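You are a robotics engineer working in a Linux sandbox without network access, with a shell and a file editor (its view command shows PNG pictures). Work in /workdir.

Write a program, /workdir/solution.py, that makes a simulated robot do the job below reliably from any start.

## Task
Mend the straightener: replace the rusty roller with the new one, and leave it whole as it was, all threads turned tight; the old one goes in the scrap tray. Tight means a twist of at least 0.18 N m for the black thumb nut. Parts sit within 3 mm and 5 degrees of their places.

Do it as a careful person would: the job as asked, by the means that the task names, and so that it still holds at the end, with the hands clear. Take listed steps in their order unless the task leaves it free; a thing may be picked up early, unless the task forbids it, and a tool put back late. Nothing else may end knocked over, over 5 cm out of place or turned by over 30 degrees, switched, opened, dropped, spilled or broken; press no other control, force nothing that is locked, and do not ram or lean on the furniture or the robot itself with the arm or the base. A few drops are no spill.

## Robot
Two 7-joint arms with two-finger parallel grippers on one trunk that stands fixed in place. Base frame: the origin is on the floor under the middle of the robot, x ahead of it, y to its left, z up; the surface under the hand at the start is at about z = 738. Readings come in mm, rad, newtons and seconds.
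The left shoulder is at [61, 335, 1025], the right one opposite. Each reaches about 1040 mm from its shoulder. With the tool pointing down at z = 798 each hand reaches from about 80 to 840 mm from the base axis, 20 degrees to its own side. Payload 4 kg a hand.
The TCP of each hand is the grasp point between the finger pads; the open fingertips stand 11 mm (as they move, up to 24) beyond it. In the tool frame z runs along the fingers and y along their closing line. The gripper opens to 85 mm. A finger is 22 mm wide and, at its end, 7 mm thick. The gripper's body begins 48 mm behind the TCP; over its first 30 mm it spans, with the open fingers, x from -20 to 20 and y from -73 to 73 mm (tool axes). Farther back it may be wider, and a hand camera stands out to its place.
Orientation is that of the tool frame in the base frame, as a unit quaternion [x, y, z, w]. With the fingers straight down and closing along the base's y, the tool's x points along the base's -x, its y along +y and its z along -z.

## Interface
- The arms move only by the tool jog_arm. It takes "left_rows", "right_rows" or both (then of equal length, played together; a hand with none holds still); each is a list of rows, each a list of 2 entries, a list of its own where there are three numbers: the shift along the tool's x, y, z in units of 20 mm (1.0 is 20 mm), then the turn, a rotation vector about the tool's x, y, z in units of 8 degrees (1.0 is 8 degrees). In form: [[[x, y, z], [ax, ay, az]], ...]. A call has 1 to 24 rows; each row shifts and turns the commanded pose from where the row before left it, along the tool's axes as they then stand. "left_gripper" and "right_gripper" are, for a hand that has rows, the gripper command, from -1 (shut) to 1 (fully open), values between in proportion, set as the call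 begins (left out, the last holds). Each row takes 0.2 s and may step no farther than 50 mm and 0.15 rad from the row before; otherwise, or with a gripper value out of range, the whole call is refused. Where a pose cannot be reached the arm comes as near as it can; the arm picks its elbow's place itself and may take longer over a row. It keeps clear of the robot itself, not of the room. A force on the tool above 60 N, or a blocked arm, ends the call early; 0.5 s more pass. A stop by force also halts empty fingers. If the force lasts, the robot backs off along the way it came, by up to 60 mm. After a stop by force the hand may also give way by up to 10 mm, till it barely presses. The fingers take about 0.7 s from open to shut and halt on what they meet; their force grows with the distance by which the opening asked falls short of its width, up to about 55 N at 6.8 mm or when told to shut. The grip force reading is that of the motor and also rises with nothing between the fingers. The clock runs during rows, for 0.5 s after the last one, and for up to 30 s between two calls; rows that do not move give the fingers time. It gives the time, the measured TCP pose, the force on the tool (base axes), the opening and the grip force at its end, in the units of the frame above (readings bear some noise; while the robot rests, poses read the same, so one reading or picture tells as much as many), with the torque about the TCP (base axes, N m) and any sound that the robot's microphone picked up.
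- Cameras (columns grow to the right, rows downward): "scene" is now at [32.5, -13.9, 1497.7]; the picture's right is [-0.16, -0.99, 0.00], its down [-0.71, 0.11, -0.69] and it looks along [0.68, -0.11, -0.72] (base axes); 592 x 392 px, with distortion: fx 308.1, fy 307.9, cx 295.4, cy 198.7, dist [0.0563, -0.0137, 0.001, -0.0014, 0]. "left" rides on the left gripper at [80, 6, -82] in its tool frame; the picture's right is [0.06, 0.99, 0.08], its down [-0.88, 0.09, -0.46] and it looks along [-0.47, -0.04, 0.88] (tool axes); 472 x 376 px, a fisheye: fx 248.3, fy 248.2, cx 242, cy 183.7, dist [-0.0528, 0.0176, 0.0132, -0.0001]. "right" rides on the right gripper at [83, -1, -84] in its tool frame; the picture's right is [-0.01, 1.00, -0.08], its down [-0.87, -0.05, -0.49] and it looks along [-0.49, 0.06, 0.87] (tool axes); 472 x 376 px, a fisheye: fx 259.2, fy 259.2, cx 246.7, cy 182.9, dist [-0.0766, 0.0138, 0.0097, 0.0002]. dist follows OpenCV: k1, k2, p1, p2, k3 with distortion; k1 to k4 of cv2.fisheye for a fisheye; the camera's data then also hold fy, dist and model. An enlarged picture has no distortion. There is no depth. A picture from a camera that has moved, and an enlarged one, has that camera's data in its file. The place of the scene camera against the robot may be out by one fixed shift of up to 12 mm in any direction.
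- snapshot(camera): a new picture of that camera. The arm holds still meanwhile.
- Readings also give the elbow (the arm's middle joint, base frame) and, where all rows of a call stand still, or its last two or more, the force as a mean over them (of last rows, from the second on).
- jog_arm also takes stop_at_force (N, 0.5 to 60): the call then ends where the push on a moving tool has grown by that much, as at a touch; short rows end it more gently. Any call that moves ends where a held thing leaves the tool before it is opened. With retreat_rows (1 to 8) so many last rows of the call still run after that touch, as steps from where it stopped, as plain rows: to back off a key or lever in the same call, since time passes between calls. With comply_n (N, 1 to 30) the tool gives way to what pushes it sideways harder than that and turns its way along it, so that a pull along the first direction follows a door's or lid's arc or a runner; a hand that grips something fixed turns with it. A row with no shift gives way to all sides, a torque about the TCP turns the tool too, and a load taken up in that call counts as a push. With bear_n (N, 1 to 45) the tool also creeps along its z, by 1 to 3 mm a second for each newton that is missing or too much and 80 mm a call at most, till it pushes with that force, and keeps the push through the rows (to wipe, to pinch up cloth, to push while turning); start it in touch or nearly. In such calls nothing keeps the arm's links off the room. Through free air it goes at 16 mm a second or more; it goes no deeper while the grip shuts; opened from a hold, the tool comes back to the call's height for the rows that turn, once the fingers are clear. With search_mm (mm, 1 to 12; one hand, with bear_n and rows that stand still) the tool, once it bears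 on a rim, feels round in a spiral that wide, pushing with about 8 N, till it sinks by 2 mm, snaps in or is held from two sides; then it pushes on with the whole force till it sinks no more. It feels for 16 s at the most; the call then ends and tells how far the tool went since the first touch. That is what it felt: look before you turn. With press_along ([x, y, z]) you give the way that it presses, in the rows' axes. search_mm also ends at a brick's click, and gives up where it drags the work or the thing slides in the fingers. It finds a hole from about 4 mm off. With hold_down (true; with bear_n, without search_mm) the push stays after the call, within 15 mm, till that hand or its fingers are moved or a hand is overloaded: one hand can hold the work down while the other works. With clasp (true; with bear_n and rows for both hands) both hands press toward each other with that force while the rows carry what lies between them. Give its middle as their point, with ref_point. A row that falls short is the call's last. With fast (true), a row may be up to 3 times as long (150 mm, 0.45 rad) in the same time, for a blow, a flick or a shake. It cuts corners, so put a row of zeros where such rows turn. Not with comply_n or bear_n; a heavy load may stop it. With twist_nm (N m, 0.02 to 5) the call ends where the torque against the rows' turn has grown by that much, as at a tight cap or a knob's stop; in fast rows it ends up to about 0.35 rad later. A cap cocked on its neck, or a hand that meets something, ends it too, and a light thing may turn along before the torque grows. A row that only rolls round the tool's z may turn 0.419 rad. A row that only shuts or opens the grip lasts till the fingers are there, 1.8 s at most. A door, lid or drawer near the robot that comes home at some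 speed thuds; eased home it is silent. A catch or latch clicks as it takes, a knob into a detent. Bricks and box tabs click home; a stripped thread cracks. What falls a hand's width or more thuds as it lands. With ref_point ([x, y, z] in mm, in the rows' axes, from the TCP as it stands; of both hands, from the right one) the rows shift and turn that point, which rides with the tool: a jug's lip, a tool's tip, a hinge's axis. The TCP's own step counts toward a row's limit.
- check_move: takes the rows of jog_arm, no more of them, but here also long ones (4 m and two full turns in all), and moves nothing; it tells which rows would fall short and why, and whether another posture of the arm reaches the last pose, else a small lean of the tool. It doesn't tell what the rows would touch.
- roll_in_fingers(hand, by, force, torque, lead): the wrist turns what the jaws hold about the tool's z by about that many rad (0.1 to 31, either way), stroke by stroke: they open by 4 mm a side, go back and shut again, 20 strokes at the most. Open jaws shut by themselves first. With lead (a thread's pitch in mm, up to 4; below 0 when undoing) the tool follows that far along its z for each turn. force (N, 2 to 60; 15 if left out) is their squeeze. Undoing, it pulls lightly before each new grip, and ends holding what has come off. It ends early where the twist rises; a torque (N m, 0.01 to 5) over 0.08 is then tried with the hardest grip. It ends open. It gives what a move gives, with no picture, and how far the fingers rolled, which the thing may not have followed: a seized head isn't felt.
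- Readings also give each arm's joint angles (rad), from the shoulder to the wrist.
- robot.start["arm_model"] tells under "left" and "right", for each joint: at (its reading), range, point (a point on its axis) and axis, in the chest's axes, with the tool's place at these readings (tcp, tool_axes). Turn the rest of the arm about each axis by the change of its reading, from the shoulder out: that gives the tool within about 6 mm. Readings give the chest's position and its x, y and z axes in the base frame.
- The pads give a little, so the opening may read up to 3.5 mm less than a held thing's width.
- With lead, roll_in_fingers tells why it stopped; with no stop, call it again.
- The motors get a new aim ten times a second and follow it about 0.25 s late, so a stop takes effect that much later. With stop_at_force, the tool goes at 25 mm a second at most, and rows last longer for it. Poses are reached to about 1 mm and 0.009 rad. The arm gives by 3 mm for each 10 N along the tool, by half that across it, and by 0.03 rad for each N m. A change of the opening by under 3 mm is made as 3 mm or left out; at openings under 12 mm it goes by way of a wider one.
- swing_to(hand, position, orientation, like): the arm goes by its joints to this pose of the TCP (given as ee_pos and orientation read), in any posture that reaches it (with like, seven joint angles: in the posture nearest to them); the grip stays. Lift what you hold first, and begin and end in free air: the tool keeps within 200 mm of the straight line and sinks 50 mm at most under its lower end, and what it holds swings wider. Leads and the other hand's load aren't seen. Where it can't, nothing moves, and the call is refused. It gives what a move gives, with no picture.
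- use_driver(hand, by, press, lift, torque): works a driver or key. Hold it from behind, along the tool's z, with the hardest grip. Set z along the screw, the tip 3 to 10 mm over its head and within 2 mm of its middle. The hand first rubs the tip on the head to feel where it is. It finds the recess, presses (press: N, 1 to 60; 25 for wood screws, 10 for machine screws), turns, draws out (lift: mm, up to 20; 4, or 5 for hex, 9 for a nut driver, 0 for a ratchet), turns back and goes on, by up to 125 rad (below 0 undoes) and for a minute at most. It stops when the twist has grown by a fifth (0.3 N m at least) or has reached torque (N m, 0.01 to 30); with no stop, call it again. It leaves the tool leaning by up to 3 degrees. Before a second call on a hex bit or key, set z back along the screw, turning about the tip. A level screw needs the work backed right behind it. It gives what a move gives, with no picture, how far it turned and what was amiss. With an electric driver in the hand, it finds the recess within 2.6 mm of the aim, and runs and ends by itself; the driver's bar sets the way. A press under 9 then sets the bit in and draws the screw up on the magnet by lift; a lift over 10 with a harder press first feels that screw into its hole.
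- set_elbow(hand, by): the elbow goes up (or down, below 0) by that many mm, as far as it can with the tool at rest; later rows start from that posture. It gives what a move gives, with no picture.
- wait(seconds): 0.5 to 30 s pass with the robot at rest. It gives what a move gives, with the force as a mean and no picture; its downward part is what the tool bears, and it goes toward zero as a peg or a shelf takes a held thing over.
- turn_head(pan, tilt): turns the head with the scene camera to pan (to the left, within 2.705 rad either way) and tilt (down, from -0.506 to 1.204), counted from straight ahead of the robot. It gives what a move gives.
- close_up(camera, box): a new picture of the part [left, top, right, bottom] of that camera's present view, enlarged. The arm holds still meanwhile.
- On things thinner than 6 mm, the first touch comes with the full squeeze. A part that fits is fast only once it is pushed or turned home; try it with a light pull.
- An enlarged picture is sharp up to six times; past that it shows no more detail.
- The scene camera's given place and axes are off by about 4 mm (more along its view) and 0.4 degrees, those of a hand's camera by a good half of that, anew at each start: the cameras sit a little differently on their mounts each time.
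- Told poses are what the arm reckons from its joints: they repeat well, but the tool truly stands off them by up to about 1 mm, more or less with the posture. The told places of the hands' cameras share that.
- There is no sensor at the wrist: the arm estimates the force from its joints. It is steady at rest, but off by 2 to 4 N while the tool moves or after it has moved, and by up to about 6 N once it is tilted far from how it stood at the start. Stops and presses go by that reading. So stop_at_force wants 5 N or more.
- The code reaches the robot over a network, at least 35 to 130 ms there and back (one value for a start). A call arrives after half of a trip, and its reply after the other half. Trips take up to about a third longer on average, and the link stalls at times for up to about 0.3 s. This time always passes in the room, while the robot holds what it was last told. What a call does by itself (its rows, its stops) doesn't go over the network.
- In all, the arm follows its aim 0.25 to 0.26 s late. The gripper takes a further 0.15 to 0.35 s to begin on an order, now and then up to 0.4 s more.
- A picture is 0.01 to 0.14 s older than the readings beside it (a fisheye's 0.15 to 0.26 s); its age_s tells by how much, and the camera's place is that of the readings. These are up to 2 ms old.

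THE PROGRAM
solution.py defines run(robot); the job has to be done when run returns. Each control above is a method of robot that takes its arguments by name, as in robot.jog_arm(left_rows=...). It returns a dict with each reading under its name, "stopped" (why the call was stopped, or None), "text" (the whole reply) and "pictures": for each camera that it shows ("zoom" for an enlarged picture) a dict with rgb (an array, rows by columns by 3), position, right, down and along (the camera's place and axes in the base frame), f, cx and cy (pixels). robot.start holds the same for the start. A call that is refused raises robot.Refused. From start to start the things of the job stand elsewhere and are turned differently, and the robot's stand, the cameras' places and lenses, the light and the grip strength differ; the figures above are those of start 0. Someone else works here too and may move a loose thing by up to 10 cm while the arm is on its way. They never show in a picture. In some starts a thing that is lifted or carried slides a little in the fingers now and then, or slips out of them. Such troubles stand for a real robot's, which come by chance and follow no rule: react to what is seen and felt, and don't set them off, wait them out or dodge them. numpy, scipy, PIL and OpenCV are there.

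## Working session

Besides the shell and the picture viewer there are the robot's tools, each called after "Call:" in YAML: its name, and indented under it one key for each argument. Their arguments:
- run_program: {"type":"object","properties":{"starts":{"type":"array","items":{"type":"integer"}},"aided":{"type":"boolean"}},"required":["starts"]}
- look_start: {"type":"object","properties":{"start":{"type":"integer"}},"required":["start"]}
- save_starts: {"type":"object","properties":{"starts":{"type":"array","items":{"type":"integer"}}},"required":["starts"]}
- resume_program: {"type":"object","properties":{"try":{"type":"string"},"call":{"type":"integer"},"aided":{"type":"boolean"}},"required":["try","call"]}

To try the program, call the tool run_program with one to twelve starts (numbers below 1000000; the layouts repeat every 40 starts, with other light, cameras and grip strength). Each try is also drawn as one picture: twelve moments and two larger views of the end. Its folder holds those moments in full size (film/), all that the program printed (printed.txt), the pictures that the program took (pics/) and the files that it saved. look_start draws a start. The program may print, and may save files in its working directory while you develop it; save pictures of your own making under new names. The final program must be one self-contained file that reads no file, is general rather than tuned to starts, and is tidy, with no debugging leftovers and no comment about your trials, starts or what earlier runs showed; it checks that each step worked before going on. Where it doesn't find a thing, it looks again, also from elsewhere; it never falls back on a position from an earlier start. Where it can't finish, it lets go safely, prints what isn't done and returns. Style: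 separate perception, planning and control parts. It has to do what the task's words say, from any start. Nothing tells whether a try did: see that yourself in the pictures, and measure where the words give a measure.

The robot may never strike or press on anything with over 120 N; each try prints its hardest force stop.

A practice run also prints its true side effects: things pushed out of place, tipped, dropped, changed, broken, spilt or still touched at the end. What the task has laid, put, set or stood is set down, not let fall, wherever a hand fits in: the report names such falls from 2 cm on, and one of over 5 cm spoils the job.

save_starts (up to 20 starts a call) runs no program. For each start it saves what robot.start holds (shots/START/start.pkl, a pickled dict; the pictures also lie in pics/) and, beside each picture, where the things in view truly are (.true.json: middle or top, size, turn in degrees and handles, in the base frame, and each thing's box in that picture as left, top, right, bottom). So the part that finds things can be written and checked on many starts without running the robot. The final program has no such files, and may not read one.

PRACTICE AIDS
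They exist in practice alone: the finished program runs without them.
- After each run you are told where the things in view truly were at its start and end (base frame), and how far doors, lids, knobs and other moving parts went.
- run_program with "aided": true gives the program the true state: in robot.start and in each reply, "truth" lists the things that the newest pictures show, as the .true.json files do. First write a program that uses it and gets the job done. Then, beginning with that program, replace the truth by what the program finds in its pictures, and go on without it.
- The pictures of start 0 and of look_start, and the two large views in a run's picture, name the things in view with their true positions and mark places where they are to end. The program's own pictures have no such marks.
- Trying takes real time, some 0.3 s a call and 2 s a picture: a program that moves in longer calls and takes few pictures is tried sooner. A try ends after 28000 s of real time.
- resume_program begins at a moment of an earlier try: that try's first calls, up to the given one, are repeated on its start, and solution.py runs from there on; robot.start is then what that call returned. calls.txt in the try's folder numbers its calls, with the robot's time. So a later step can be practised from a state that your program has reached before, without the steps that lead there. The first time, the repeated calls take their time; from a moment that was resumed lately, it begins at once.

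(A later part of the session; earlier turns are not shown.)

```bash
cd /workdir && cat src/a_head.py src/b_percept.py
```

```text
"""Mend the wire straightener: swap its rusty roller for the new one.

The straightener is taken apart (thumb nuts, top plate, one spacer), the rusty
roller goes in the scrap tray, and all is put back in the leaflet's order.
Lengths are in mm and angles in degrees; points are in the base frame unless
said otherwise.
"""
import itertools
from dataclasses import dataclass, replace

import cv2
import numpy as np
from scipy.optimize import least_squares
from scipy.spatial.transform import Rotation

UP = np.array([0.0, 0.0, 1.0])


class Trouble(Exception):
    """A step could not be done."""


def about_z(angle):
    return Rotation.from_euler("z", angle, degrees=True).as_matrix()


def about_y(angle):
    return Rotation.from_euler("y", angle, degrees=True).as_matrix()


def bearing(vector):
    return np.degrees(np.arctan2(vector[1], vector[0]))


def nearest_turn(angle, to, period=360.0):
    """The angle, moved by whole periods to lie nearest to another."""
    return to + (angle - to + period / 2) % period - period / 2


def at_height(point, z):
    return np.array([point[0], point[1], z], float)


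def flat_distance(a, b):
    return float(np.hypot(a[0] - b[0], a[1] - b[1]))


# =============================================================================
# The straightener's proportions. Its true size is measured, as one scale.
# Its own axes: x along the plate, y toward the row of three rollers, z up.
# =============================================================================

SEATS = np.array([[-56, 14.4, 0], [56, 14.4, 0], [0, 14.4, 0], [-28, -14.4, 0], [28, -14.4, 0]])
STUDS = np.array([[-86.0, 0, 0], [86.0, 0, 0]])
PLATE_LENGTH, PLATE_WIDTH, PLATE_THICKNESS = 196.0, 44.0, 11.0
PIN_HOLE, STUD_HOLE = 4.75, 3.5
ROLLER_FOOT, SPACER_FOOT, PLATE_FOOT, PLATE_TOP = 32.0, 47.0, 58.5, 69.5
PIN_TOP, STUD_TOP = 65.0, 78.0
THREAD_PITCH = 1.0
TRAY_RIM = 29.0


@dataclass(frozen=True)
class Ring:
    """A round part with a bore, and how its surface looks."""
    radius: float
    bore: float
    height: float
    finish: str

    def scaled(self, scale):
        return Ring(self.radius * scale, self.bore * scale, self.height * scale, self.finish)


NUT = Ring(12.3, 3.5, 18.0, "black")
SPACER = Ring(9.0, 4.75, 10.4, "brass")
NEW_ROLLER = Ring(15.0, 4.75, 15.0, "steel")
RUSTY_ROLLER = Ring(15.0, 4.75, 15.0, "rust")


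@dataclass(frozen=True)
class PlatePose:
    """The middle of the plate's top face, its axes and its scale."""
    top: np.ndarray
    axes: np.ndarray
    scale: float

    @property
    def yaw(self):
        return bearing(self.axes[:, 0])

    def points(self, local):
        return self.top + self.scale * np.asarray(local, float) @ self.axes.T


# =============================================================================
# Perception
# =============================================================================

class View:
    """A picture together with the pose of the camera that took it."""

    def __init__(self, picture, position=None, axes=None):
        self.picture = picture
        self.rgb = np.asarray(picture["rgb"], np.float32)
        self.position = np.array(picture["position"] if position is None else position, float)
        self.axes = np.column_stack([picture[k] for k in ("right", "down", "along")]) if axes is None else axes

    def project(self, points):
        x, y, z = np.moveaxis((np.asarray(points, float) - self.position) @ self.axes, -1, 0)
        model, d = self.picture.get("model"), self.picture.get("dist")
        if model == "fisheye":
            r = np.hypot(x, y) + 1e-9
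            t = np.arctan2(r, z)
            gain = t * (1 + d[0] * t**2 + d[1] * t**4 + d[2] * t**6 + d[3] * t**8) / r
            x, y = x * gain, y * gain
        else:
            x, y = x / np.maximum(z, 1.0), y / np.maximum(z, 1.0)
            if d is not None:
                r2 = np.minimum(x * x + y * y, 3.0)
                gain = 1 + d[0] * r2 + d[1] * r2**2 + d[4] * r2**3
                x, y = (x * gain + 2 * d[2] * x * y + d[3] * (r2 + 2 * x * x),
                        y * gain + 2 * d[3] * x * y + d[2] * (r2 + 2 * y * y))
        f = self.picture["f"]
        return np.stack([self.picture["cx"] + f * x, self.picture["cy"] + self.picture.get("fy", f) * y], -1)

    def shows(self, points):
        pixels = self.project(points)
        return np.all((pixels >= 1) & (pixels <= np.array(self.rgb.shape[1::-1]) - 2), -1)

    def colours(self, points):
        """The colours at a two-dimensional array of points."""
        pixels = self.project(points).astype(np.float32)
        return cv2.remap(self.rgb, pixels, None, cv2.INTER_CUBIC, borderMode=cv2.BORDER_REPLICATE).clip(0, 255)

    def pixel_size(self, point):
        """The mm that one pixel covers on a level surface at this point."""
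        a, b, c = self.project(point + np.array([[0, 0, 0], [1, 0, 0], [0, 1, 0]]))
        return float(max(abs(np.linalg.det([b - a, c - a])), 1e-2) ** -0.5)

    def box_round(self, points):
        """A box of this picture, square if it fits, that holds the points."""
        size = np.array(self.rgb.shape[1::-1])
        pixels = self.project(points).clip(0, size)
        half = np.minimum(max(np.ptp(pixels, axis=0).max() / 2, size[0] / 12), size / 2)
        middle = np.clip((pixels.min(0) + pixels.max(0)) / 2, half, size - half)
        return [int(round(v)) for v in (*(middle - half), *(middle + half))]


class TopView:
    """A picture redrawn as a square patch of a level plane, seen from straight above."""

    def __init__(self, view, centre, half, finest=0.12):
        self.centre = np.array(centre, float)
        self.step = max(view.pixel_size(self.centre) * 0.85, half / 400, finest)
        self.count = int(half / self.step)
        index = np.arange(2 * self.count + 1)
        self.grid = self.point(np.stack(np.meshgrid(index, index), -1))
        self.rgb = view.colours(self.grid)
        self.shown = view.shows(self.grid)
        self.edges = None

    def point(self, cell):
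        flat = (np.asarray(cell, float) - self.count) * self.step
        return self.centre + np.concatenate([flat, np.zeros_like(flat[..., :1])], -1)

    def cell(self, point):
        cell = np.round((np.asarray(point) - self.centre)[..., :2] / self.step + self.count)
        return cell.clip(0, 2 * self.count).astype(int)

    def edge_directions(self):
        """Edge directions as doubled-angle unit vectors, fading out where there is only grain."""
        if self.edges is None:
            image = cv2.GaussianBlur(np.sqrt(self.rgb + 4), (0, 0), 0.9)
            gx, gy = (cv2.Sobel(image, cv2.CV_32F, *order, scale=1 / 8) for order in ((1, 0), (0, 1)))
            xx, yy, xy = (gx * gx).sum(-1), (gy * gy).sum(-1), (gx * gy).sum(-1)
            weight = self.shown / (xx + yy + 0.015)
            self.edges = (xx - yy) * weight, 2 * xy * weight
        return self.edges

    def circle_scores(self, radius):
        """For each cell, the share of a circle round it that runs along edges."""
        r = radius / self.step
        span = np.arange(-int(r + 3), int(r + 3) + 1)
        x, y = np.meshgrid(span, span)
        band = np.exp(-(np.hypot(x, y) - r) ** 2)
        kernel = band / band.sum() * np.exp(2j * np.arctan2(y, x))
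        return sum(cv2.filter2D(field, -1, part, borderType=cv2.BORDER_CONSTANT)
                   for field, part in zip(self.edge_directions(), (kernel.real, kernel.imag)))

    def peaks(self, scores, spacing, most):
        """The best local maxima, as (score, point)."""
        size = 2 * max(1, int(spacing / self.step)) + 1
        rows, columns = np.nonzero((scores >= cv2.dilate(scores, np.ones((size, size)))) & (scores > 0.1))
        order = np.argsort(-scores[rows, columns])[:most]
        return [(float(scores[rows[i], columns[i]]), self.point((columns[i], rows[i]))) for i in order]


def spokes(count):
    angles = np.linspace(0, 2 * np.pi, count, endpoint=False)
    return np.stack([np.cos(angles), np.sin(angles), np.zeros(count)], -1)


def outline(centre, radius):
    return np.asarray(centre, float) + radius * spokes(12)


def band_colours(view, centre, inner, outer):
    """The colours of a level ring-shaped band."""
    return view.colours(centre + np.linspace(inner, outer, 5)[:, None, None] * spokes(48)).reshape(-1, 3)


def is_yellow(rgb):
    r, g, b = np.moveaxis(rgb, -1, 0)
    return (r > 60) & (g > 0.55 * r) & (g < 1.12 * r) & (b < 0.72 * g)


def is_red(rgb):
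    r, g, b = np.moveaxis(rgb, -1, 0)
    return (r > 60) & (g < 0.55 * r) & (b < 0.6 * r) & (g - b < 0.2 * r)


def is_brown(rgb):
    r, g, b = np.moveaxis(rgb, -1, 0)
    return (r > 25) & (g < 0.8 * r) & (b < 0.7 * r) & (r - g > 0.7 * (g - b))


def has_finish(view, top, ring):
    """Whether the face at this place has the part's colour, judged against its surroundings."""
    face = np.median(band_colours(view, top, ring.bore + 1, ring.radius - 1), axis=0) + 1
    table = np.median(band_colours(view, top, ring.radius + 8, ring.radius + 25), axis=0) + 1
    brightness = face.sum() / table.sum()
    r, g, b = face / table
    if ring.finish == "black":
        return brightness < 0.8 and b > 0.7 * r
    if ring.finish == "steel":
        return brightness > 0.4 and 0.75 * r < b < 1.3 * r
    if ring.finish == "brass":
        return b < 0.8 * g or face.min() > 200
    return b < 0.85 * r and g < 0.9 * r


def centre_on_edges(view, centre, radii):
    """Move the centre of concentric level circles till they lie on the picture's edges."""
    centre = np.array(centre, float)
    pixel = max(view.pixel_size(centre), 0.12)
    rays = spokes(60)
    for reach in (5 * pixel, 3 * pixel):
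        offsets = np.arange(-reach - pixel, reach + pixel, pixel / 4)
        nearness = np.exp(-(offsets / reach) ** 2)
        found, strengths = [], []
        for radius in radii:
            profile = np.sqrt(view.colours(centre + rays[:, None] * (radius + offsets)[:, None]) + 4)
            slope = np.linalg.norm(np.gradient(cv2.GaussianBlur(profile, (13, 1), 2.5), axis=1), axis=-1)
            best = (slope * nearness).argmax(1)
            found.append(offsets[best])
            strengths.append(np.minimum(slope[np.arange(len(rays)), best] / 0.08, 1.0))
        found, strengths = np.array(found), np.array(strengths)
        fit = least_squares(lambda p: (strengths * (rays[:, :2] @ p[:2] + p[2:, None] - found)).ravel(),
                            np.zeros(2 + len(radii)), loss="soft_l1", f_scale=0.3 * pixel)
        centre[:2] += fit.x[:2]
    return centre


def find_rings(view, ring, around, spread, least=0.45):
    """Top faces of upright parts of this kind near a point at that face's height, best first."""
    top = TopView(view, around, spread + ring.radius + 3, finest=0.2)
    rim, bore = top.circle_scores(ring.radius), top.circle_scores(ring.bore)
    scores = np.sqrt(rim.clip(0) * bore.clip(0))
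    return [centre_on_edges(view, point, (ring.bore, ring.radius))
            for score, point in top.peaks(scores, ring.radius, 12)
            if score > least and flat_distance(point, around) <= spread]


def pose_of_holes(holes, scale=None):
    """The level plate pose whose pin holes lie nearest to these five points."""
    model, seen = (points[:, 0] + 1j * points[:, 1] for points in (SEATS, holes))
    turn = np.vdot(model - model.mean(), seen - seen.mean()) / np.sum(abs(model - model.mean()) ** 2)
    axes, scale = about_z(np.degrees(np.angle(turn))), scale or abs(turn)
    return PlatePose(holes.mean(0) - scale * axes @ SEATS.mean(0), axes, scale)


def find_plate_holes(view, around, spread, scale=1.0, doubt=0.2):
    """The five pin holes of a level plate, in the order of SEATS, or None."""
    top = TopView(view, around, spread + 75, finest=0.3)
    size = int(22 / top.step) | 1
    on_yellow = cv2.blur(is_yellow(top.rgb).astype(np.float32), (size, size)) > 0.2
    sizes = scale * np.linspace(1 - 0.6 * doubt, 1 + 0.6 * doubt, 5)
    scores = np.max([top.circle_scores(PIN_HOLE * size) for size in sizes], axis=0) * np.where(on_yellow, 1, 0.6)
    peaks = top.peaks(scores, 5, 40)
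    points = np.array([point for _, point in peaks])
    best_score, best = 0.4, None
    for first, second in itertools.permutations(points, 2):
        size = flat_distance(first, second) / (SEATS[1, 0] - SEATS[0, 0])
        if abs(size / scale - 1) > doubt:
            continue
        expected = first + size * (SEATS - SEATS[0]) @ about_z(bearing(second - first)).T
        gaps = np.linalg.norm(expected[:, None] - points, axis=-1)
        matches = gaps.argmin(1)
        columns, rows = top.cell(expected).T
        score = np.mean([peaks[i][0] for i in matches])
        if gaps.min(1).max() < 1.5 + top.step and on_yellow[rows, columns].sum() >= 2 and score > best_score:
            best_score, best = score, (points[matches], size)
    if best is None:
        return None
    return np.array([centre_on_edges(view, hole, (PIN_HOLE * best[1],)) for hole in best[0]])


def find_tray(view, around, spread):
    """The red tray's rim as (middle, yaw of its long side, length, width), or None."""
    top = TopView(view, around, spread + 90, finest=0.8)
    mask = cv2.morphologyEx((is_red(top.rgb) & top.shown).astype(np.uint8), cv2.MORPH_OPEN, np.ones((3, 3)))
    contours, _ = cv2.findContours(mask, cv2.RETR_EXTERNAL, cv2.CHAIN_APPROX_SIMPLE)
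    for contour in sorted(contours, key=cv2.contourArea, reverse=True):
        cell, (length, width), yaw = cv2.minAreaRect(contour)
        if width > length:
            length, width, yaw = width, length, yaw + 90
        if 105 < length * top.step < 175 and 80 < width * top.step < 145:
            return top.point(cell), yaw, length * top.step, width * top.step
    return None


def rust_shares(view, tops, scale):
    """For each roller, the share of its face outside the spacer that is brown."""
    return [float(is_brown(band_colours(view, top, 11 * scale, 14 * scale)).mean()) for top in tops]
```

```bash
cd /workdir && cat dev/base.py dev/lib.py dev/mont.py dev/summ.py; echo ------; cat solution.py | tail -150
```

```text
import numpy as np, cv2, pickle
from scipy.spatial.transform import Rotation as Rot

def project(pic, pts):
    pts=np.asarray(pts,float); sh=pts.shape[:-1]
    R=np.array([pic['right'],pic['down'],pic['along']])
    q=(pts.reshape(-1,3)-pic['position'])@R.T
    m=pic.get('model'); d=pic.get('dist')
    if m=='fisheye':
        r=np.hypot(q[:,0],q[:,1])+1e-12; t=np.arctan2(r,q[:,2]); t2=t*t
        td=t*(1+t2*(d[0]+t2*(d[1]+t2*(d[2]+t2*d[3]))))
        x=q[:,0]/r*td; y=q[:,1]/r*td
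    else:
        x=q[:,0]/q[:,2]; y=q[:,1]/q[:,2]
        if m=='radial':
            r2=x*x+y*y; k=1+r2*(d[0]+r2*(d[1]+r2*d[4]))
            x,y=x*k+2*d[2]*x*y+d[3]*(r2+2*x*x), y*k+d[2]*(r2+2*y*y)+2*d[3]*x*y
    return np.stack([pic['cx']+pic['f']*x,pic['cy']+pic.get('fy',pic['f'])*y],-1).reshape(*sh,2)

def ori(h,lean=0):
    return Rot.from_euler('z',h+180,degrees=True)*Rot.from_quat([0,1,0,0])*Rot.from_euler('y',lean,degrees=True)

class Arm:
    def __init__(s,robot,side):
        s.r=robot; s.side=side; s.last=robot.start
        if side+'_ee_pos' not in s.last: s.last=robot.wait(seconds=0.5)
        s.sync()
    def sync(s):
        s.p=np.array(s.last[s.side+'_ee_pos']); s.R=Rot.from_quat(s.last[s.side+'_orientation'])
        sg=1 if s.side=='right' else -1
        M=s.R.as_matrix(); h=np.degrees(np.arctan2(M[0,1],-M[1,1]))
        g=np.degrees(np.arctan2(s.p[1]+330*sg,s.p[0]-60)+sg*s.last[s.side+'_joint angles'][6])
        s.h=g+(h-g+180)%360-180; s.lean=np.degrees(np.arctan2(M[2,0],-M[2,2]))
    def rows(s,p,h,lean,step=40):
        p=np.array(p,float)
        n=int(max(1,np.ceil(np.linalg.norm(p-s.p)/step),np.ceil((np.hypot(h-s.h,lean-s.lean)+1)/8.2)))
        out=[]; R=s.R
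        for i in range(1,n+1):
            Ri=ori(s.h+(h-s.h)*i/n,s.lean+(lean-s.lean)*i/n)
            out.append([list(R.inv().apply((p-s.p)/n)/20),list(np.degrees((R.inv()*Ri).as_rotvec())/8)]); R=Ri
        return out
    def jog(s,rows,grip=None,**kw):
        a={s.side+'_rows':rows}
        if grip is not None: a[s.side+'_gripper']=grip
        s.last=s.r.jog_arm(**a,**kw)
        if s.last['stopped']: s.sync()
        else:
            for sh,tu in rows:
                s.p=s.p+s.R.apply(np.array(sh)*20); s.R=s.R*Rot.from_rotvec(np.radians(np.array(tu)*8))
        return s.last
    def show(s,tag):
        r=s.last; p=np.array(r[s.side+'_ee_pos']); R=Rot.from_quat(r[s.side+'_orientation'])
        print(tag,p,'err',np.round(p-s.p,1),np.round(np.degrees((s.R.inv()*R).as_rotvec()),2),(r['stopped'] or '')[:90],'F',r[s.side+'_ft_force'],'T',r[s.side+'_torque'],'w',r[s.side+'_grip_width'],r[s.side+'_grip_force'],'q',np.round(r[s.side+'_joint angles'],2),'t',r['clock'])
        ex=[l for l in r['text'].split('\n') if not l.startswith(('left','right_','right joints','chest','head','clock','stop'))]
        if ex: print('     ',ex)
    def move(s,p,h=None,lean=None,grip=None,step=40,**kw):
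        h=s.h if h is None else h; lean=s.lean if lean is None else lean
        rows=s.rows(p,h,lean,step); s.h,s.lean=h,lean
        for i in range(0,len(rows),24):
            r=s.jog(rows[i:i+24],grip,**kw)
            if r['stopped']: s.h,s.lean=h,lean; break
        s.show('move')
        assert np.linalg.norm(s.p-r[s.side+'_ee_pos'])<6
        assert kw or not r['stopped']
        return r
def zoom(robot,cam,pic,pt,half):
    u,v=project(pic,pt)
    H,W=pic['rgb'].shape[:2]
    u=np.clip(u,half,W-half); v=np.clip(v,half,H-half)
    return robot.close_up(camera=cam,box=[int(u-half),int(v-half),int(u+half),int(v+half)])

np.set_printoptions(suppress=True,linewidth=200)
def G(w): return w/42.5-1
Z=[[0,0,0],[0,0,0]]
def tr(r,name): print('   T',[(t['centre'],t['yaw'],t['tilt']) for t in r['truth'] if name in t['name']])
import json,cv2,numpy as np,sys
sys.path.insert(0,'/workdir/dev')
from base import project
def load(f):
    f=f[:-4] if f.endswith('.png') else f
    p=json.load(open(f+'.json'))
    for k in ('position','right','down','along','dist'):
        if k in p: p[k]=np.array(p[k])
    p['rgb']=cv2.imread(f+'.png')[...,::-1].copy(); return p
def rect(pic,c,hx,hy,res,yaw=0):
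    u=np.arange(-hx,hx+1e-6,res); v=np.arange(-hy,hy+1e-6,res); U,V=np.meshgrid(u,v)
    a=np.radians(yaw); ex=np.array([np.cos(a),np.sin(a),0]); ey=np.array([np.sin(a),-np.cos(a),0])
    px=project(pic,np.array(c)+U[...,None]*ex+V[...,None]*ey).astype(np.float32)
    return cv2.remap(pic['rgb'],px[...,0],px[...,1],cv2.INTER_CUBIC)
def save(n,im): cv2.imwrite('/workdir/pics/'+n+'.png',np.ascontiguousarray(im[...,::-1]))
import sys,cv2,numpy as np
out,cols,size=sys.argv[1],int(sys.argv[2]),int(sys.argv[3])
ims=[]
for f in sys.argv[4:]:
    im=cv2.imread(f); k=size/max(im.shape[:2]); im=cv2.resize(im,None,fx=k,fy=k,interpolation=cv2.INTER_AREA if k<1 else cv2.INTER_CUBIC)
    p=f.split('/'); cv2.putText(im,(p[-3].split('_')[-1]+' ' if len(p)>2 else '')+p[-1][:-4],(3,14),0,0.45,(0,255,0),1); ims.append(im)
h=max(i.shape[0] for i in ims); w=max(i.shape[1] for i in ims)
M=np.zeros((h*((len(ims)+cols-1)//cols),w*cols,3),np.uint8)
for i,im in enumerate(ims): M[i//cols*h:i//cols*h+im.shape[0],i%cols*w:i%cols*w+im.shape[1]]=im
cv2.imwrite('/workdir/pics/'+out+'.png',M)
import json,pickle,glob
import sys
for s in map(int,sys.argv[1:]):
    th={}
    for c in ['scene','left','right']:
        for t in json.load(open(f'shots/{s}/pics/000_{c}.true.json'))['things']:
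            k=(t['name'],tuple(t.get('centre',t.get('top'))))
            th[k]=t
    st=pickle.load(open(f'shots/{s}/start.pkl','rb'))
    print('==',s,'L',st['left_ee_pos'],'R',st['right_ee_pos'],st['chest position'])
    for k,t in sorted(th.items()):
        if k[0]=='scrap tray': continue
        print('   ',k[0],[int(x) for x in k[1]],[int(x) for x in t['size']],t['yaw'],t.get('tilt'))
------
import numpy as np, cv2, pickle
from scipy.spatial.transform import Rotation as Rot

def project(pic, pts):
    pts=np.asarray(pts,float); sh=pts.shape[:-1]
    R=np.array([pic['right'],pic['down'],pic['along']])
    q=(pts.reshape(-1,3)-pic['position'])@R.T
    m=pic.get('model'); d=pic.get('dist')
    if m=='fisheye':
        r=np.hypot(q[:,0],q[:,1])+1e-12; t=np.arctan2(r,q[:,2]); t2=t*t
        td=t*(1+t2*(d[0]+t2*(d[1]+t2*(d[2]+t2*d[3]))))
        x=q[:,0]/r*td; y=q[:,1]/r*td
    else:
        x=q[:,0]/q[:,2]; y=q[:,1]/q[:,2]
        if m=='radial':
            r2=x*x+y*y; k=1+r2*(d[0]+r2*(d[1]+r2*d[4]))
            x,y=x*k+2*d[2]*x*y+d[3]*(r2+2*x*x), y*k+d[2]*(r2+2*y*y)+2*d[3]*x*y
    return np.stack([pic['cx']+pic['f']*x,pic['cy']+pic.get('fy',pic['f'])*y],-1).reshape(*sh,2)

def ori(h,lean=0):
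    return Rot.from_euler('z',h+180,degrees=True)*Rot.from_quat([0,1,0,0])*Rot.from_euler('y',lean,degrees=True)

class Arm:
    def __init__(s,robot,side):
        s.r=robot; s.side=side; s.last=robot.start
        if side+'_ee_pos' not in s.last: s.last=robot.wait(seconds=0.5)
        s.sync()
    def sync(s):
        s.p=np.array(s.last[s.side+'_ee_pos']); s.R=Rot.from_quat(s.last[s.side+'_orientation'])
        sg=1 if s.side=='right' else -1
        M=s.R.as_matrix(); h=np.degrees(np.arctan2(M[0,1],-M[1,1]))
        g=np.degrees(np.arctan2(s.p[1]+330*sg,s.p[0]-60)+sg*s.last[s.side+'_joint angles'][6])
        s.h=g+(h-g+180)%360-180; s.lean=np.degrees(np.arctan2(M[2,0],-M[2,2]))
    def rows(s,p,h,lean,step=40):
        p=np.array(p,float)
        n=int(max(1,np.ceil(np.linalg.norm(p-s.p)/step),np.ceil((np.hypot(h-s.h,lean-s.lean)+1)/8.2)))
        out=[]; R=s.R
        for i in range(1,n+1):
            Ri=ori(s.h+(h-s.h)*i/n,s.lean+(lean-s.lean)*i/n)
            out.append([list(R.inv().apply((p-s.p)/n)/20),list(np.degrees((R.inv()*Ri).as_rotvec())/8)]); R=Ri
        return out
    def jog(s,rows,grip=None,**kw):
        a={s.side+'_rows':rows}
        if grip is not None: a[s.side+'_gripper']=grip
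        s.last=s.r.jog_arm(**a,**kw)
        if s.last['stopped']: s.sync()
        else:
            for sh,tu in rows:
                s.p=s.p+s.R.apply(np.array(sh)*20); s.R=s.R*Rot.from_rotvec(np.radians(np.array(tu)*8))
        return s.last
    def show(s,tag):
        r=s.last; p=np.array(r[s.side+'_ee_pos']); R=Rot.from_quat(r[s.side+'_orientation'])
        print(tag,p,'err',np.round(p-s.p,1),np.round(np.degrees((s.R.inv()*R).as_rotvec()),2),(r['stopped'] or '')[:90],'F',r[s.side+'_ft_force'],'T',r[s.side+'_torque'],'w',r[s.side+'_grip_width'],r[s.side+'_grip_force'],'q',np.round(r[s.side+'_joint angles'],2),'t',r['clock'])
        ex=[l for l in r['text'].split('\n') if not l.startswith(('left','right_','right joints','chest','head','clock','stop'))]
        if ex: print('     ',ex)
    def move(s,p,h=None,lean=None,grip=None,step=40,**kw):
        h=s.h if h is None else h; lean=s.lean if lean is None else lean
        rows=s.rows(p,h,lean,step); s.h,s.lean=h,lean
        for i in range(0,len(rows),24):
            r=s.jog(rows[i:i+24],grip,**kw)
            if r['stopped']: s.h,s.lean=h,lean; break
        s.show('move')
        assert np.linalg.norm(s.p-r[s.side+'_ee_pos'])<6
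        assert kw or not r['stopped']
        return r
def zoom(robot,cam,pic,pt,half):
    u,v=project(pic,pt)
    H,W=pic['rgb'].shape[:2]
    u=np.clip(u,half,W-half); v=np.clip(v,half,H-half)
    return robot.close_up(camera=cam,box=[int(u-half),int(v-half),int(u+half),int(v+half)])

np.set_printoptions(suppress=True,linewidth=200)
def G(w): return w/42.5-1
Z=[[0,0,0],[0,0,0]]
def tr(r,name): print('   T',[(t['centre'],t['yaw'],t['tilt']) for t in r['truth'] if name in t['name']])
def run(robot):
    a=Arm(robot,'right')
    def hd(r):
        M=Rot.from_quat(r['right_orientation']).as_matrix(); return round(np.degrees(np.arctan2(M[0,1],-M[1,1])),2)
    def nut(): return [t['yaw'] for t in robot.close_up(camera='right',box=[180,150,290,260])['truth'] if 'nut' in t['name']][-1]
    a.move([597,-238.3,880],70,0,grip=G(40)); a.move([597,-238.3,839],step=10)
    a.jog([Z],-1); r=a.jog([Z,Z,Z]); print('shut',hd(r),r['right_torque'],nut())
    r=a.jog([[[0,0,0],[0,0,-3/8]]]*4+[Z,Z]); print('turned',hd(r),r['right_torque'],nut())
    for i in range(26):
        d=3 if i<16 else 8
        r=a.jog([[[0,0,0],[0,0,d/8]],Z,Z]); print(i,hd(r),r['right_torque'][2],r['right_grip_width'],r['right_grip_force'],nut() if i%2==0 else '',[l for l in r['text'].split('\n') if not l.startswith(('left','right','chest','head','clock'))])
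    a.jog([Z],G(40)); a.sync(); a.move(a.p+[0,0,60])
    a.last=robot.swing_to(hand='right',position=[600,-200,900],orientation=list(ori(0).as_quat()),like=a.last['right_joint angles']); a.p=np.array([600,-200,900.]); a.R=ori(0); a.h=0; a.lean=0
    rng=np.random.default_rng(0); a.show=lambda t:None
    def e(): return np.round(np.array(a.last['right_ee_pos'])-a.p,1)
    for i in range(12):
        a.move([rng.uniform(500,700),rng.uniform(-300,-60),900],rng.uniform(-60,100)); e0=e()
        a.move(a.p-[0,0,25]); e1=e(); a.jog([Z]); e2=e(); a.move(a.p-[0,0,8],step=3,stop_at_force=8); e3=e(); a.move(a.p-[0,0,12],step=3,stop_at_force=8)
        print(e0,e1,e2,e3,e(),np.round(np.degrees((a.R.inv()*Rot.from_quat(a.last['right_orientation'])).as_rotvec()),2))
```

View /workdir/start0/pics/000_scene.png

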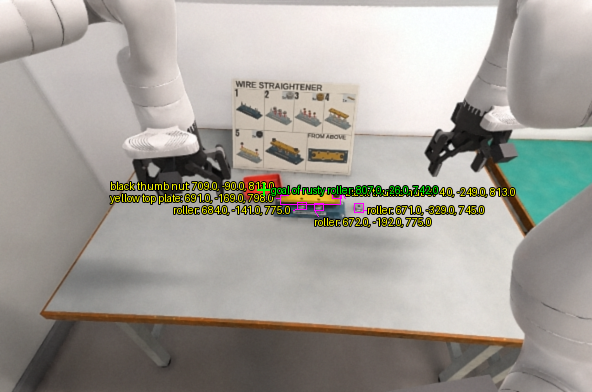

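```bash
cd /workdir && cat dev/t1.py; ls runs/010_start0 runs/010_start0/film; ls runs/010_start0/pics | head -80; ls pics; python dev/summ.py 0 1 2
```

```text
from lib import *
exec(open('../src/a_head.py').read()+open('../src/b_percept.py').read())
k=185.3/196
def dbg(f,ring,c,spread=10):
    v=View(load('../runs/'+f)); ring=ring.scaled(k); c=np.array(c,float)
    top=TopView(v,c,spread+ring.radius+3,finest=.2); a,b=top.circle_scores(ring.radius),top.circle_scores(ring.bore)
    pk=top.peaks(np.sqrt(a.clip(0)*b.clip(0)),ring.radius,3); p=centre_on_edges(v,pk[0][1],(ring.bore,ring.radius))
    rs=np.arange(2,17,.03); prof=np.sqrt(v.colours(p+spokes(90)[:,None]*rs[:,None])+4); g=np.sqrt(np.linalg.norm(np.gradient(prof,axis=1),axis=-1)).mean(0)
    rr=[rs[np.argmax(g*(abs(rs-r)<1))]/k for r in (ring.bore,ring.radius)]
    print(f,ring.finish,'step %.2f'%top.step,[round(s,2) for s,_ in pk],p.round(2),(p-pk[0][1])[:2].round(2),np.round(rr,2),has_finish(v,p,ring))
R='011_start0/pics/%d_zoom'
dbg(R%146,SPACER,[716,-121,792.2]);dbg(R%156,SPACER,[500,-300,747.8]);dbg(R%194,SPACER,[500,-300,747.8]);dbg(R%197,SPACER,[500,-300,747.8])
dbg(R%163,RUSTY_ROLLER,[716,-121,782.3]);dbg(R%173,RUSTY_ROLLER,[500,-380,752.2])
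dbg(R%177,NEW_ROLLER,[671,-329,752.2]);dbg(R%180,NEW_ROLLER,[671,-329,752.2]);dbg(R%189,NEW_ROLLER,[716,-121,782.3])
dbg(R%224,NUT,[591,-331,755]);dbg(R%227,NUT,[591,-331,755])
dbg('004_start0/pics/002_zoom',NEW_ROLLER,[671,-329,752.2],150)
dbg('010_start0/pics/133_right',NEW_ROLLER,[671,-329,752.2],100)
dbg('010_start0/pics/133_right',NUT,[591,-331,755],100)
for f,z,c in (('004_start0/pics/002_zoom',803.5,(691,-169)),('004_start0/pics/006_zoom',803.5,(691,-169)),('004_start0/pics/005_right',803.5,(691,-169)),('008_start0/pics/079_zoom',803.5,(691,-169)),(R%209,748.4,(562,-159)),(R%213,748.4,(562,-159))):
    v=View(load('../runs/'+f)); h=find_plate_holes(v,[*c,z],40)
    if h is None: print(f,None); continue
    p=pose_of_holes(h); print(f,p.top.round(2),round(p.yaw,2),round(p.scale,4),((h-p.top)@p.axes/p.scale)[:,:2].round(2).tolist())
    rs=np.arange(2,7,.03); o=[]
    for q in list(h)+[centre_on_edges(v,s,(STUD_HOLE*k,)) for s in p.points(STUDS)]:
        prof=np.sqrt(v.colours(q+spokes(90)[:,None]*rs[:,None])+4); o.append(rs[np.sqrt(np.linalg.norm(np.gradient(prof,axis=1),axis=-1)).mean(0).argmax()]/p.scale)
    print('   r',np.round(o,2))
v=View(load('../shots/0/pics/000_scene'))
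from scipy.optimize import fsolve
for px,z in (((233,79),1012),((360,84),1012),((231,172),738),((353,177),738),((30,385),0),((62,330),0),((41,316),738)):
    print(px,z,fsolve(lambda q:v.project([*q,z])-px,[600,0]).round())
for s in range(40):
    v=View(load(f'../shots/{s}/pics/000_scene')); t=find_tray(v,[650,50,767],350); tt=[t for t in json.load(open(f'../shots/{s}/pics/000_scene.true.json'))['things'] if t['name']=='scrap']
    print(s,t and ((t[0]-tt[0]['top'])[:2].round().tolist(),round(t[2]),round(t[3])),end='; ')
runs/010_start0:
calls.txt
film
film.png
pics
printed.txt
solution.py

runs/010_start0/film:
00_191s.png
01_203s.png
02_217s.png
03_230s.png
04_244s.png
05_261s.png
06_275s.png
07_291s.png
08_308s.png
09_328s.png
10_345s.png
11_358s.png
118_right.json
118_right.png
121_zoom.json
121_zoom.png
129_right.json
129_right.png
130_zoom.json
130_zoom.png
131_zoom.json
131_zoom.png
133_right.json
133_right.png
134_zoom.json
134_zoom.png
135_zoom.json
135_zoom.png
136_zoom.json
136_zoom.png
137_zoom.json
137_zoom.png
m1.png
m2.png
scenes0.png
scenes1.png
== 0 L [448.5, 104.1, 1096.5] R [464.4, -421.0, 1074.9] [0.1, 0.1, 1024.9]
    black thumb nut [674, -249, 813] [24, 24, 17] 63.0 0
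    black thumb nut [709, -90, 813] [24, 24, 17] -167.0 0
    roller [671, -329, 745] [28, 28, 14] -80.0 0
    roller [672, -192, 775] [28, 28, 14] -102.0 0
    roller [684, -141, 775] [28, 28, 14] -102.0 0
    scrap [807, -26, 742] [124, 87] -90.0 None
    yellow top plate [691, -169, 798] [185, 42, 10] -102.0 0
== 1 L [426.5, 173.5, 1074.7] R [506.7, -290.9, 1027.0] [0.0, 0.1, 1024.8]
    black thumb nut [627, -157, 822] [24, 24, 17] -95.0 0
    black thumb nut [642, 6, 822] [24, 24, 17] 135.0 0
    roller [562, -289, 754] [29, 29, 14] 102.0 0
    roller [623, -47, 785] [29, 29, 14] -95.0 0
    rusty roller [619, -100, 785] [29, 29, 14] -95.0 0
    scrap [652, 127, 751] [123, 93] -118.0 None
    yellow top plate [635, -75, 808] [186, 42, 10] -95.0 0
== 2 L [509.5, 189.5, 1032.6] R [464.0, -283.5, 1091.9] [0.2, 0.0, 1024.9]
    black thumb nut [674, -43, 806] [24, 24, 17] -81.0 0
    black thumb nut [698, -204, 807] [24, 24, 17] 122.0 0
    roller [669, -99, 769] [28, 28, 14] -81.0 0
    roller [676, -151, 769] [28, 28, 14] -81.0 0
    roller [815, -249, 739] [28, 28, 14] -138.0 0
    scrap [796, 185, 736] [122, 87] -86.0 None
    yellow top plate [686, -123, 793] [186, 42, 10] -81.0 0
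```

```bash
cd /workdir && ls runs/004_start0/pics/*.png runs/011_start0/pics/*.png runs/012_start0/pics/*.png runs/013_start0/pics/*.png | tr '\n' ' '; python dev/mont.py m1 5 320 runs/011_start0/pics/*.png
```

```text
runs/004_start0/pics/000_left.png runs/004_start0/pics/000_right.png runs/004_start0/pics/000_scene.png runs/004_start0/pics/001_zoom.png runs/004_start0/pics/002_zoom.png runs/004_start0/pics/005_right.png runs/004_start0/pics/006_zoom.png runs/004_start0/pics/010_right.png runs/011_start0/pics/139_zoom.png runs/011_start0/pics/140_right.png runs/011_start0/pics/143_zoom.png runs/011_start0/pics/146_zoom.png runs/011_start0/pics/149_zoom.png runs/011_start0/pics/152_zoom.png runs/011_start0/pics/156_zoom.png runs/011_start0/pics/160_zoom.png runs/011_start0/pics/163_zoom.png runs/011_start0/pics/166_zoom.png runs/011_start0/pics/169_zoom.png runs/011_start0/pics/173_zoom.png runs/011_start0/pics/177_zoom.png runs/011_start0/pics/180_zoom.png runs/011_start0/pics/183_zoom.png runs/011_start0/pics/186_zoom.png runs/011_start0/pics/189_zoom.png runs/011_start0/pics/194_zoom.png runs/011_start0/pics/197_zoom.png runs/011_start0/pics/200_zoom.png runs/011_start0/pics/203_zoom.png runs/011_start0/pics/206_zoom.png runs/011_start0/pics/209_zoom.png runs/011_start0/pics/213_zoom.png runs/011_start0/pics/217_zoom.png runs/011_start0/pics/220_zoom.png runs/011_start0/pics/224_zoom.png runs/011_start0/pics/227_zoom.png runs/011_start0/pics/230_zoom.png runs/011_start0/pics/234_zoom.png runs/011_start0/pics/238_zoom.png runs/011_start0/pics/244_zoom.png runs/011_start0/pics/251_zoom.png runs/011_start0/pics/257_zoom.png runs/011_start0/pics/263_zoom.png runs/011_start0/pics/270_zoom.png runs/011_start0/pics/276_zoom.png runs/011_start0/pics/283_zoom.png runs/011_start0/pics/289_zoom.png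 runs/012_start0/pics/291_zoom.png runs/012_start0/pics/294_zoom.png runs/012_start0/pics/297_zoom.png runs/012_start0/pics/299_zoom.png runs/012_start0/pics/303_zoom.png runs/012_start0/pics/307_zoom.png runs/012_start0/pics/311_zoom.png runs/012_start0/pics/315_zoom.png runs/012_start0/pics/319_zoom.png runs/012_start0/pics/324_zoom.png runs/012_start0/pics/328_zoom.png runs/012_start0/pics/332_zoom.png runs/013_start0/pics/000_left.png runs/013_start0/pics/000_right.png runs/013_start0/pics/000_scene.png runs/013_start0/pics/008_zoom.png runs/013_start0/pics/010_zoom.png runs/013_start0/pics/013_zoom.png runs/013_start0/pics/016_zoom.png runs/013_start0/pics/019_zoom.png runs/013_start0/pics/023_zoom.png runs/013_start0/pics/026_zoom.png runs/013_start0/pics/030_zoom.png runs/013_start0/pics/033_zoom.png runs/013_start0/pics/037_zoom.png runs/013_start0/pics/040_zoom.png runs/013_start0/pics/043_zoom.png runs/013_start0/pics/047_zoom.png runs/013_start0/pics/050_zoom.png runs/013_start0/pics/054_zoom.png 
```

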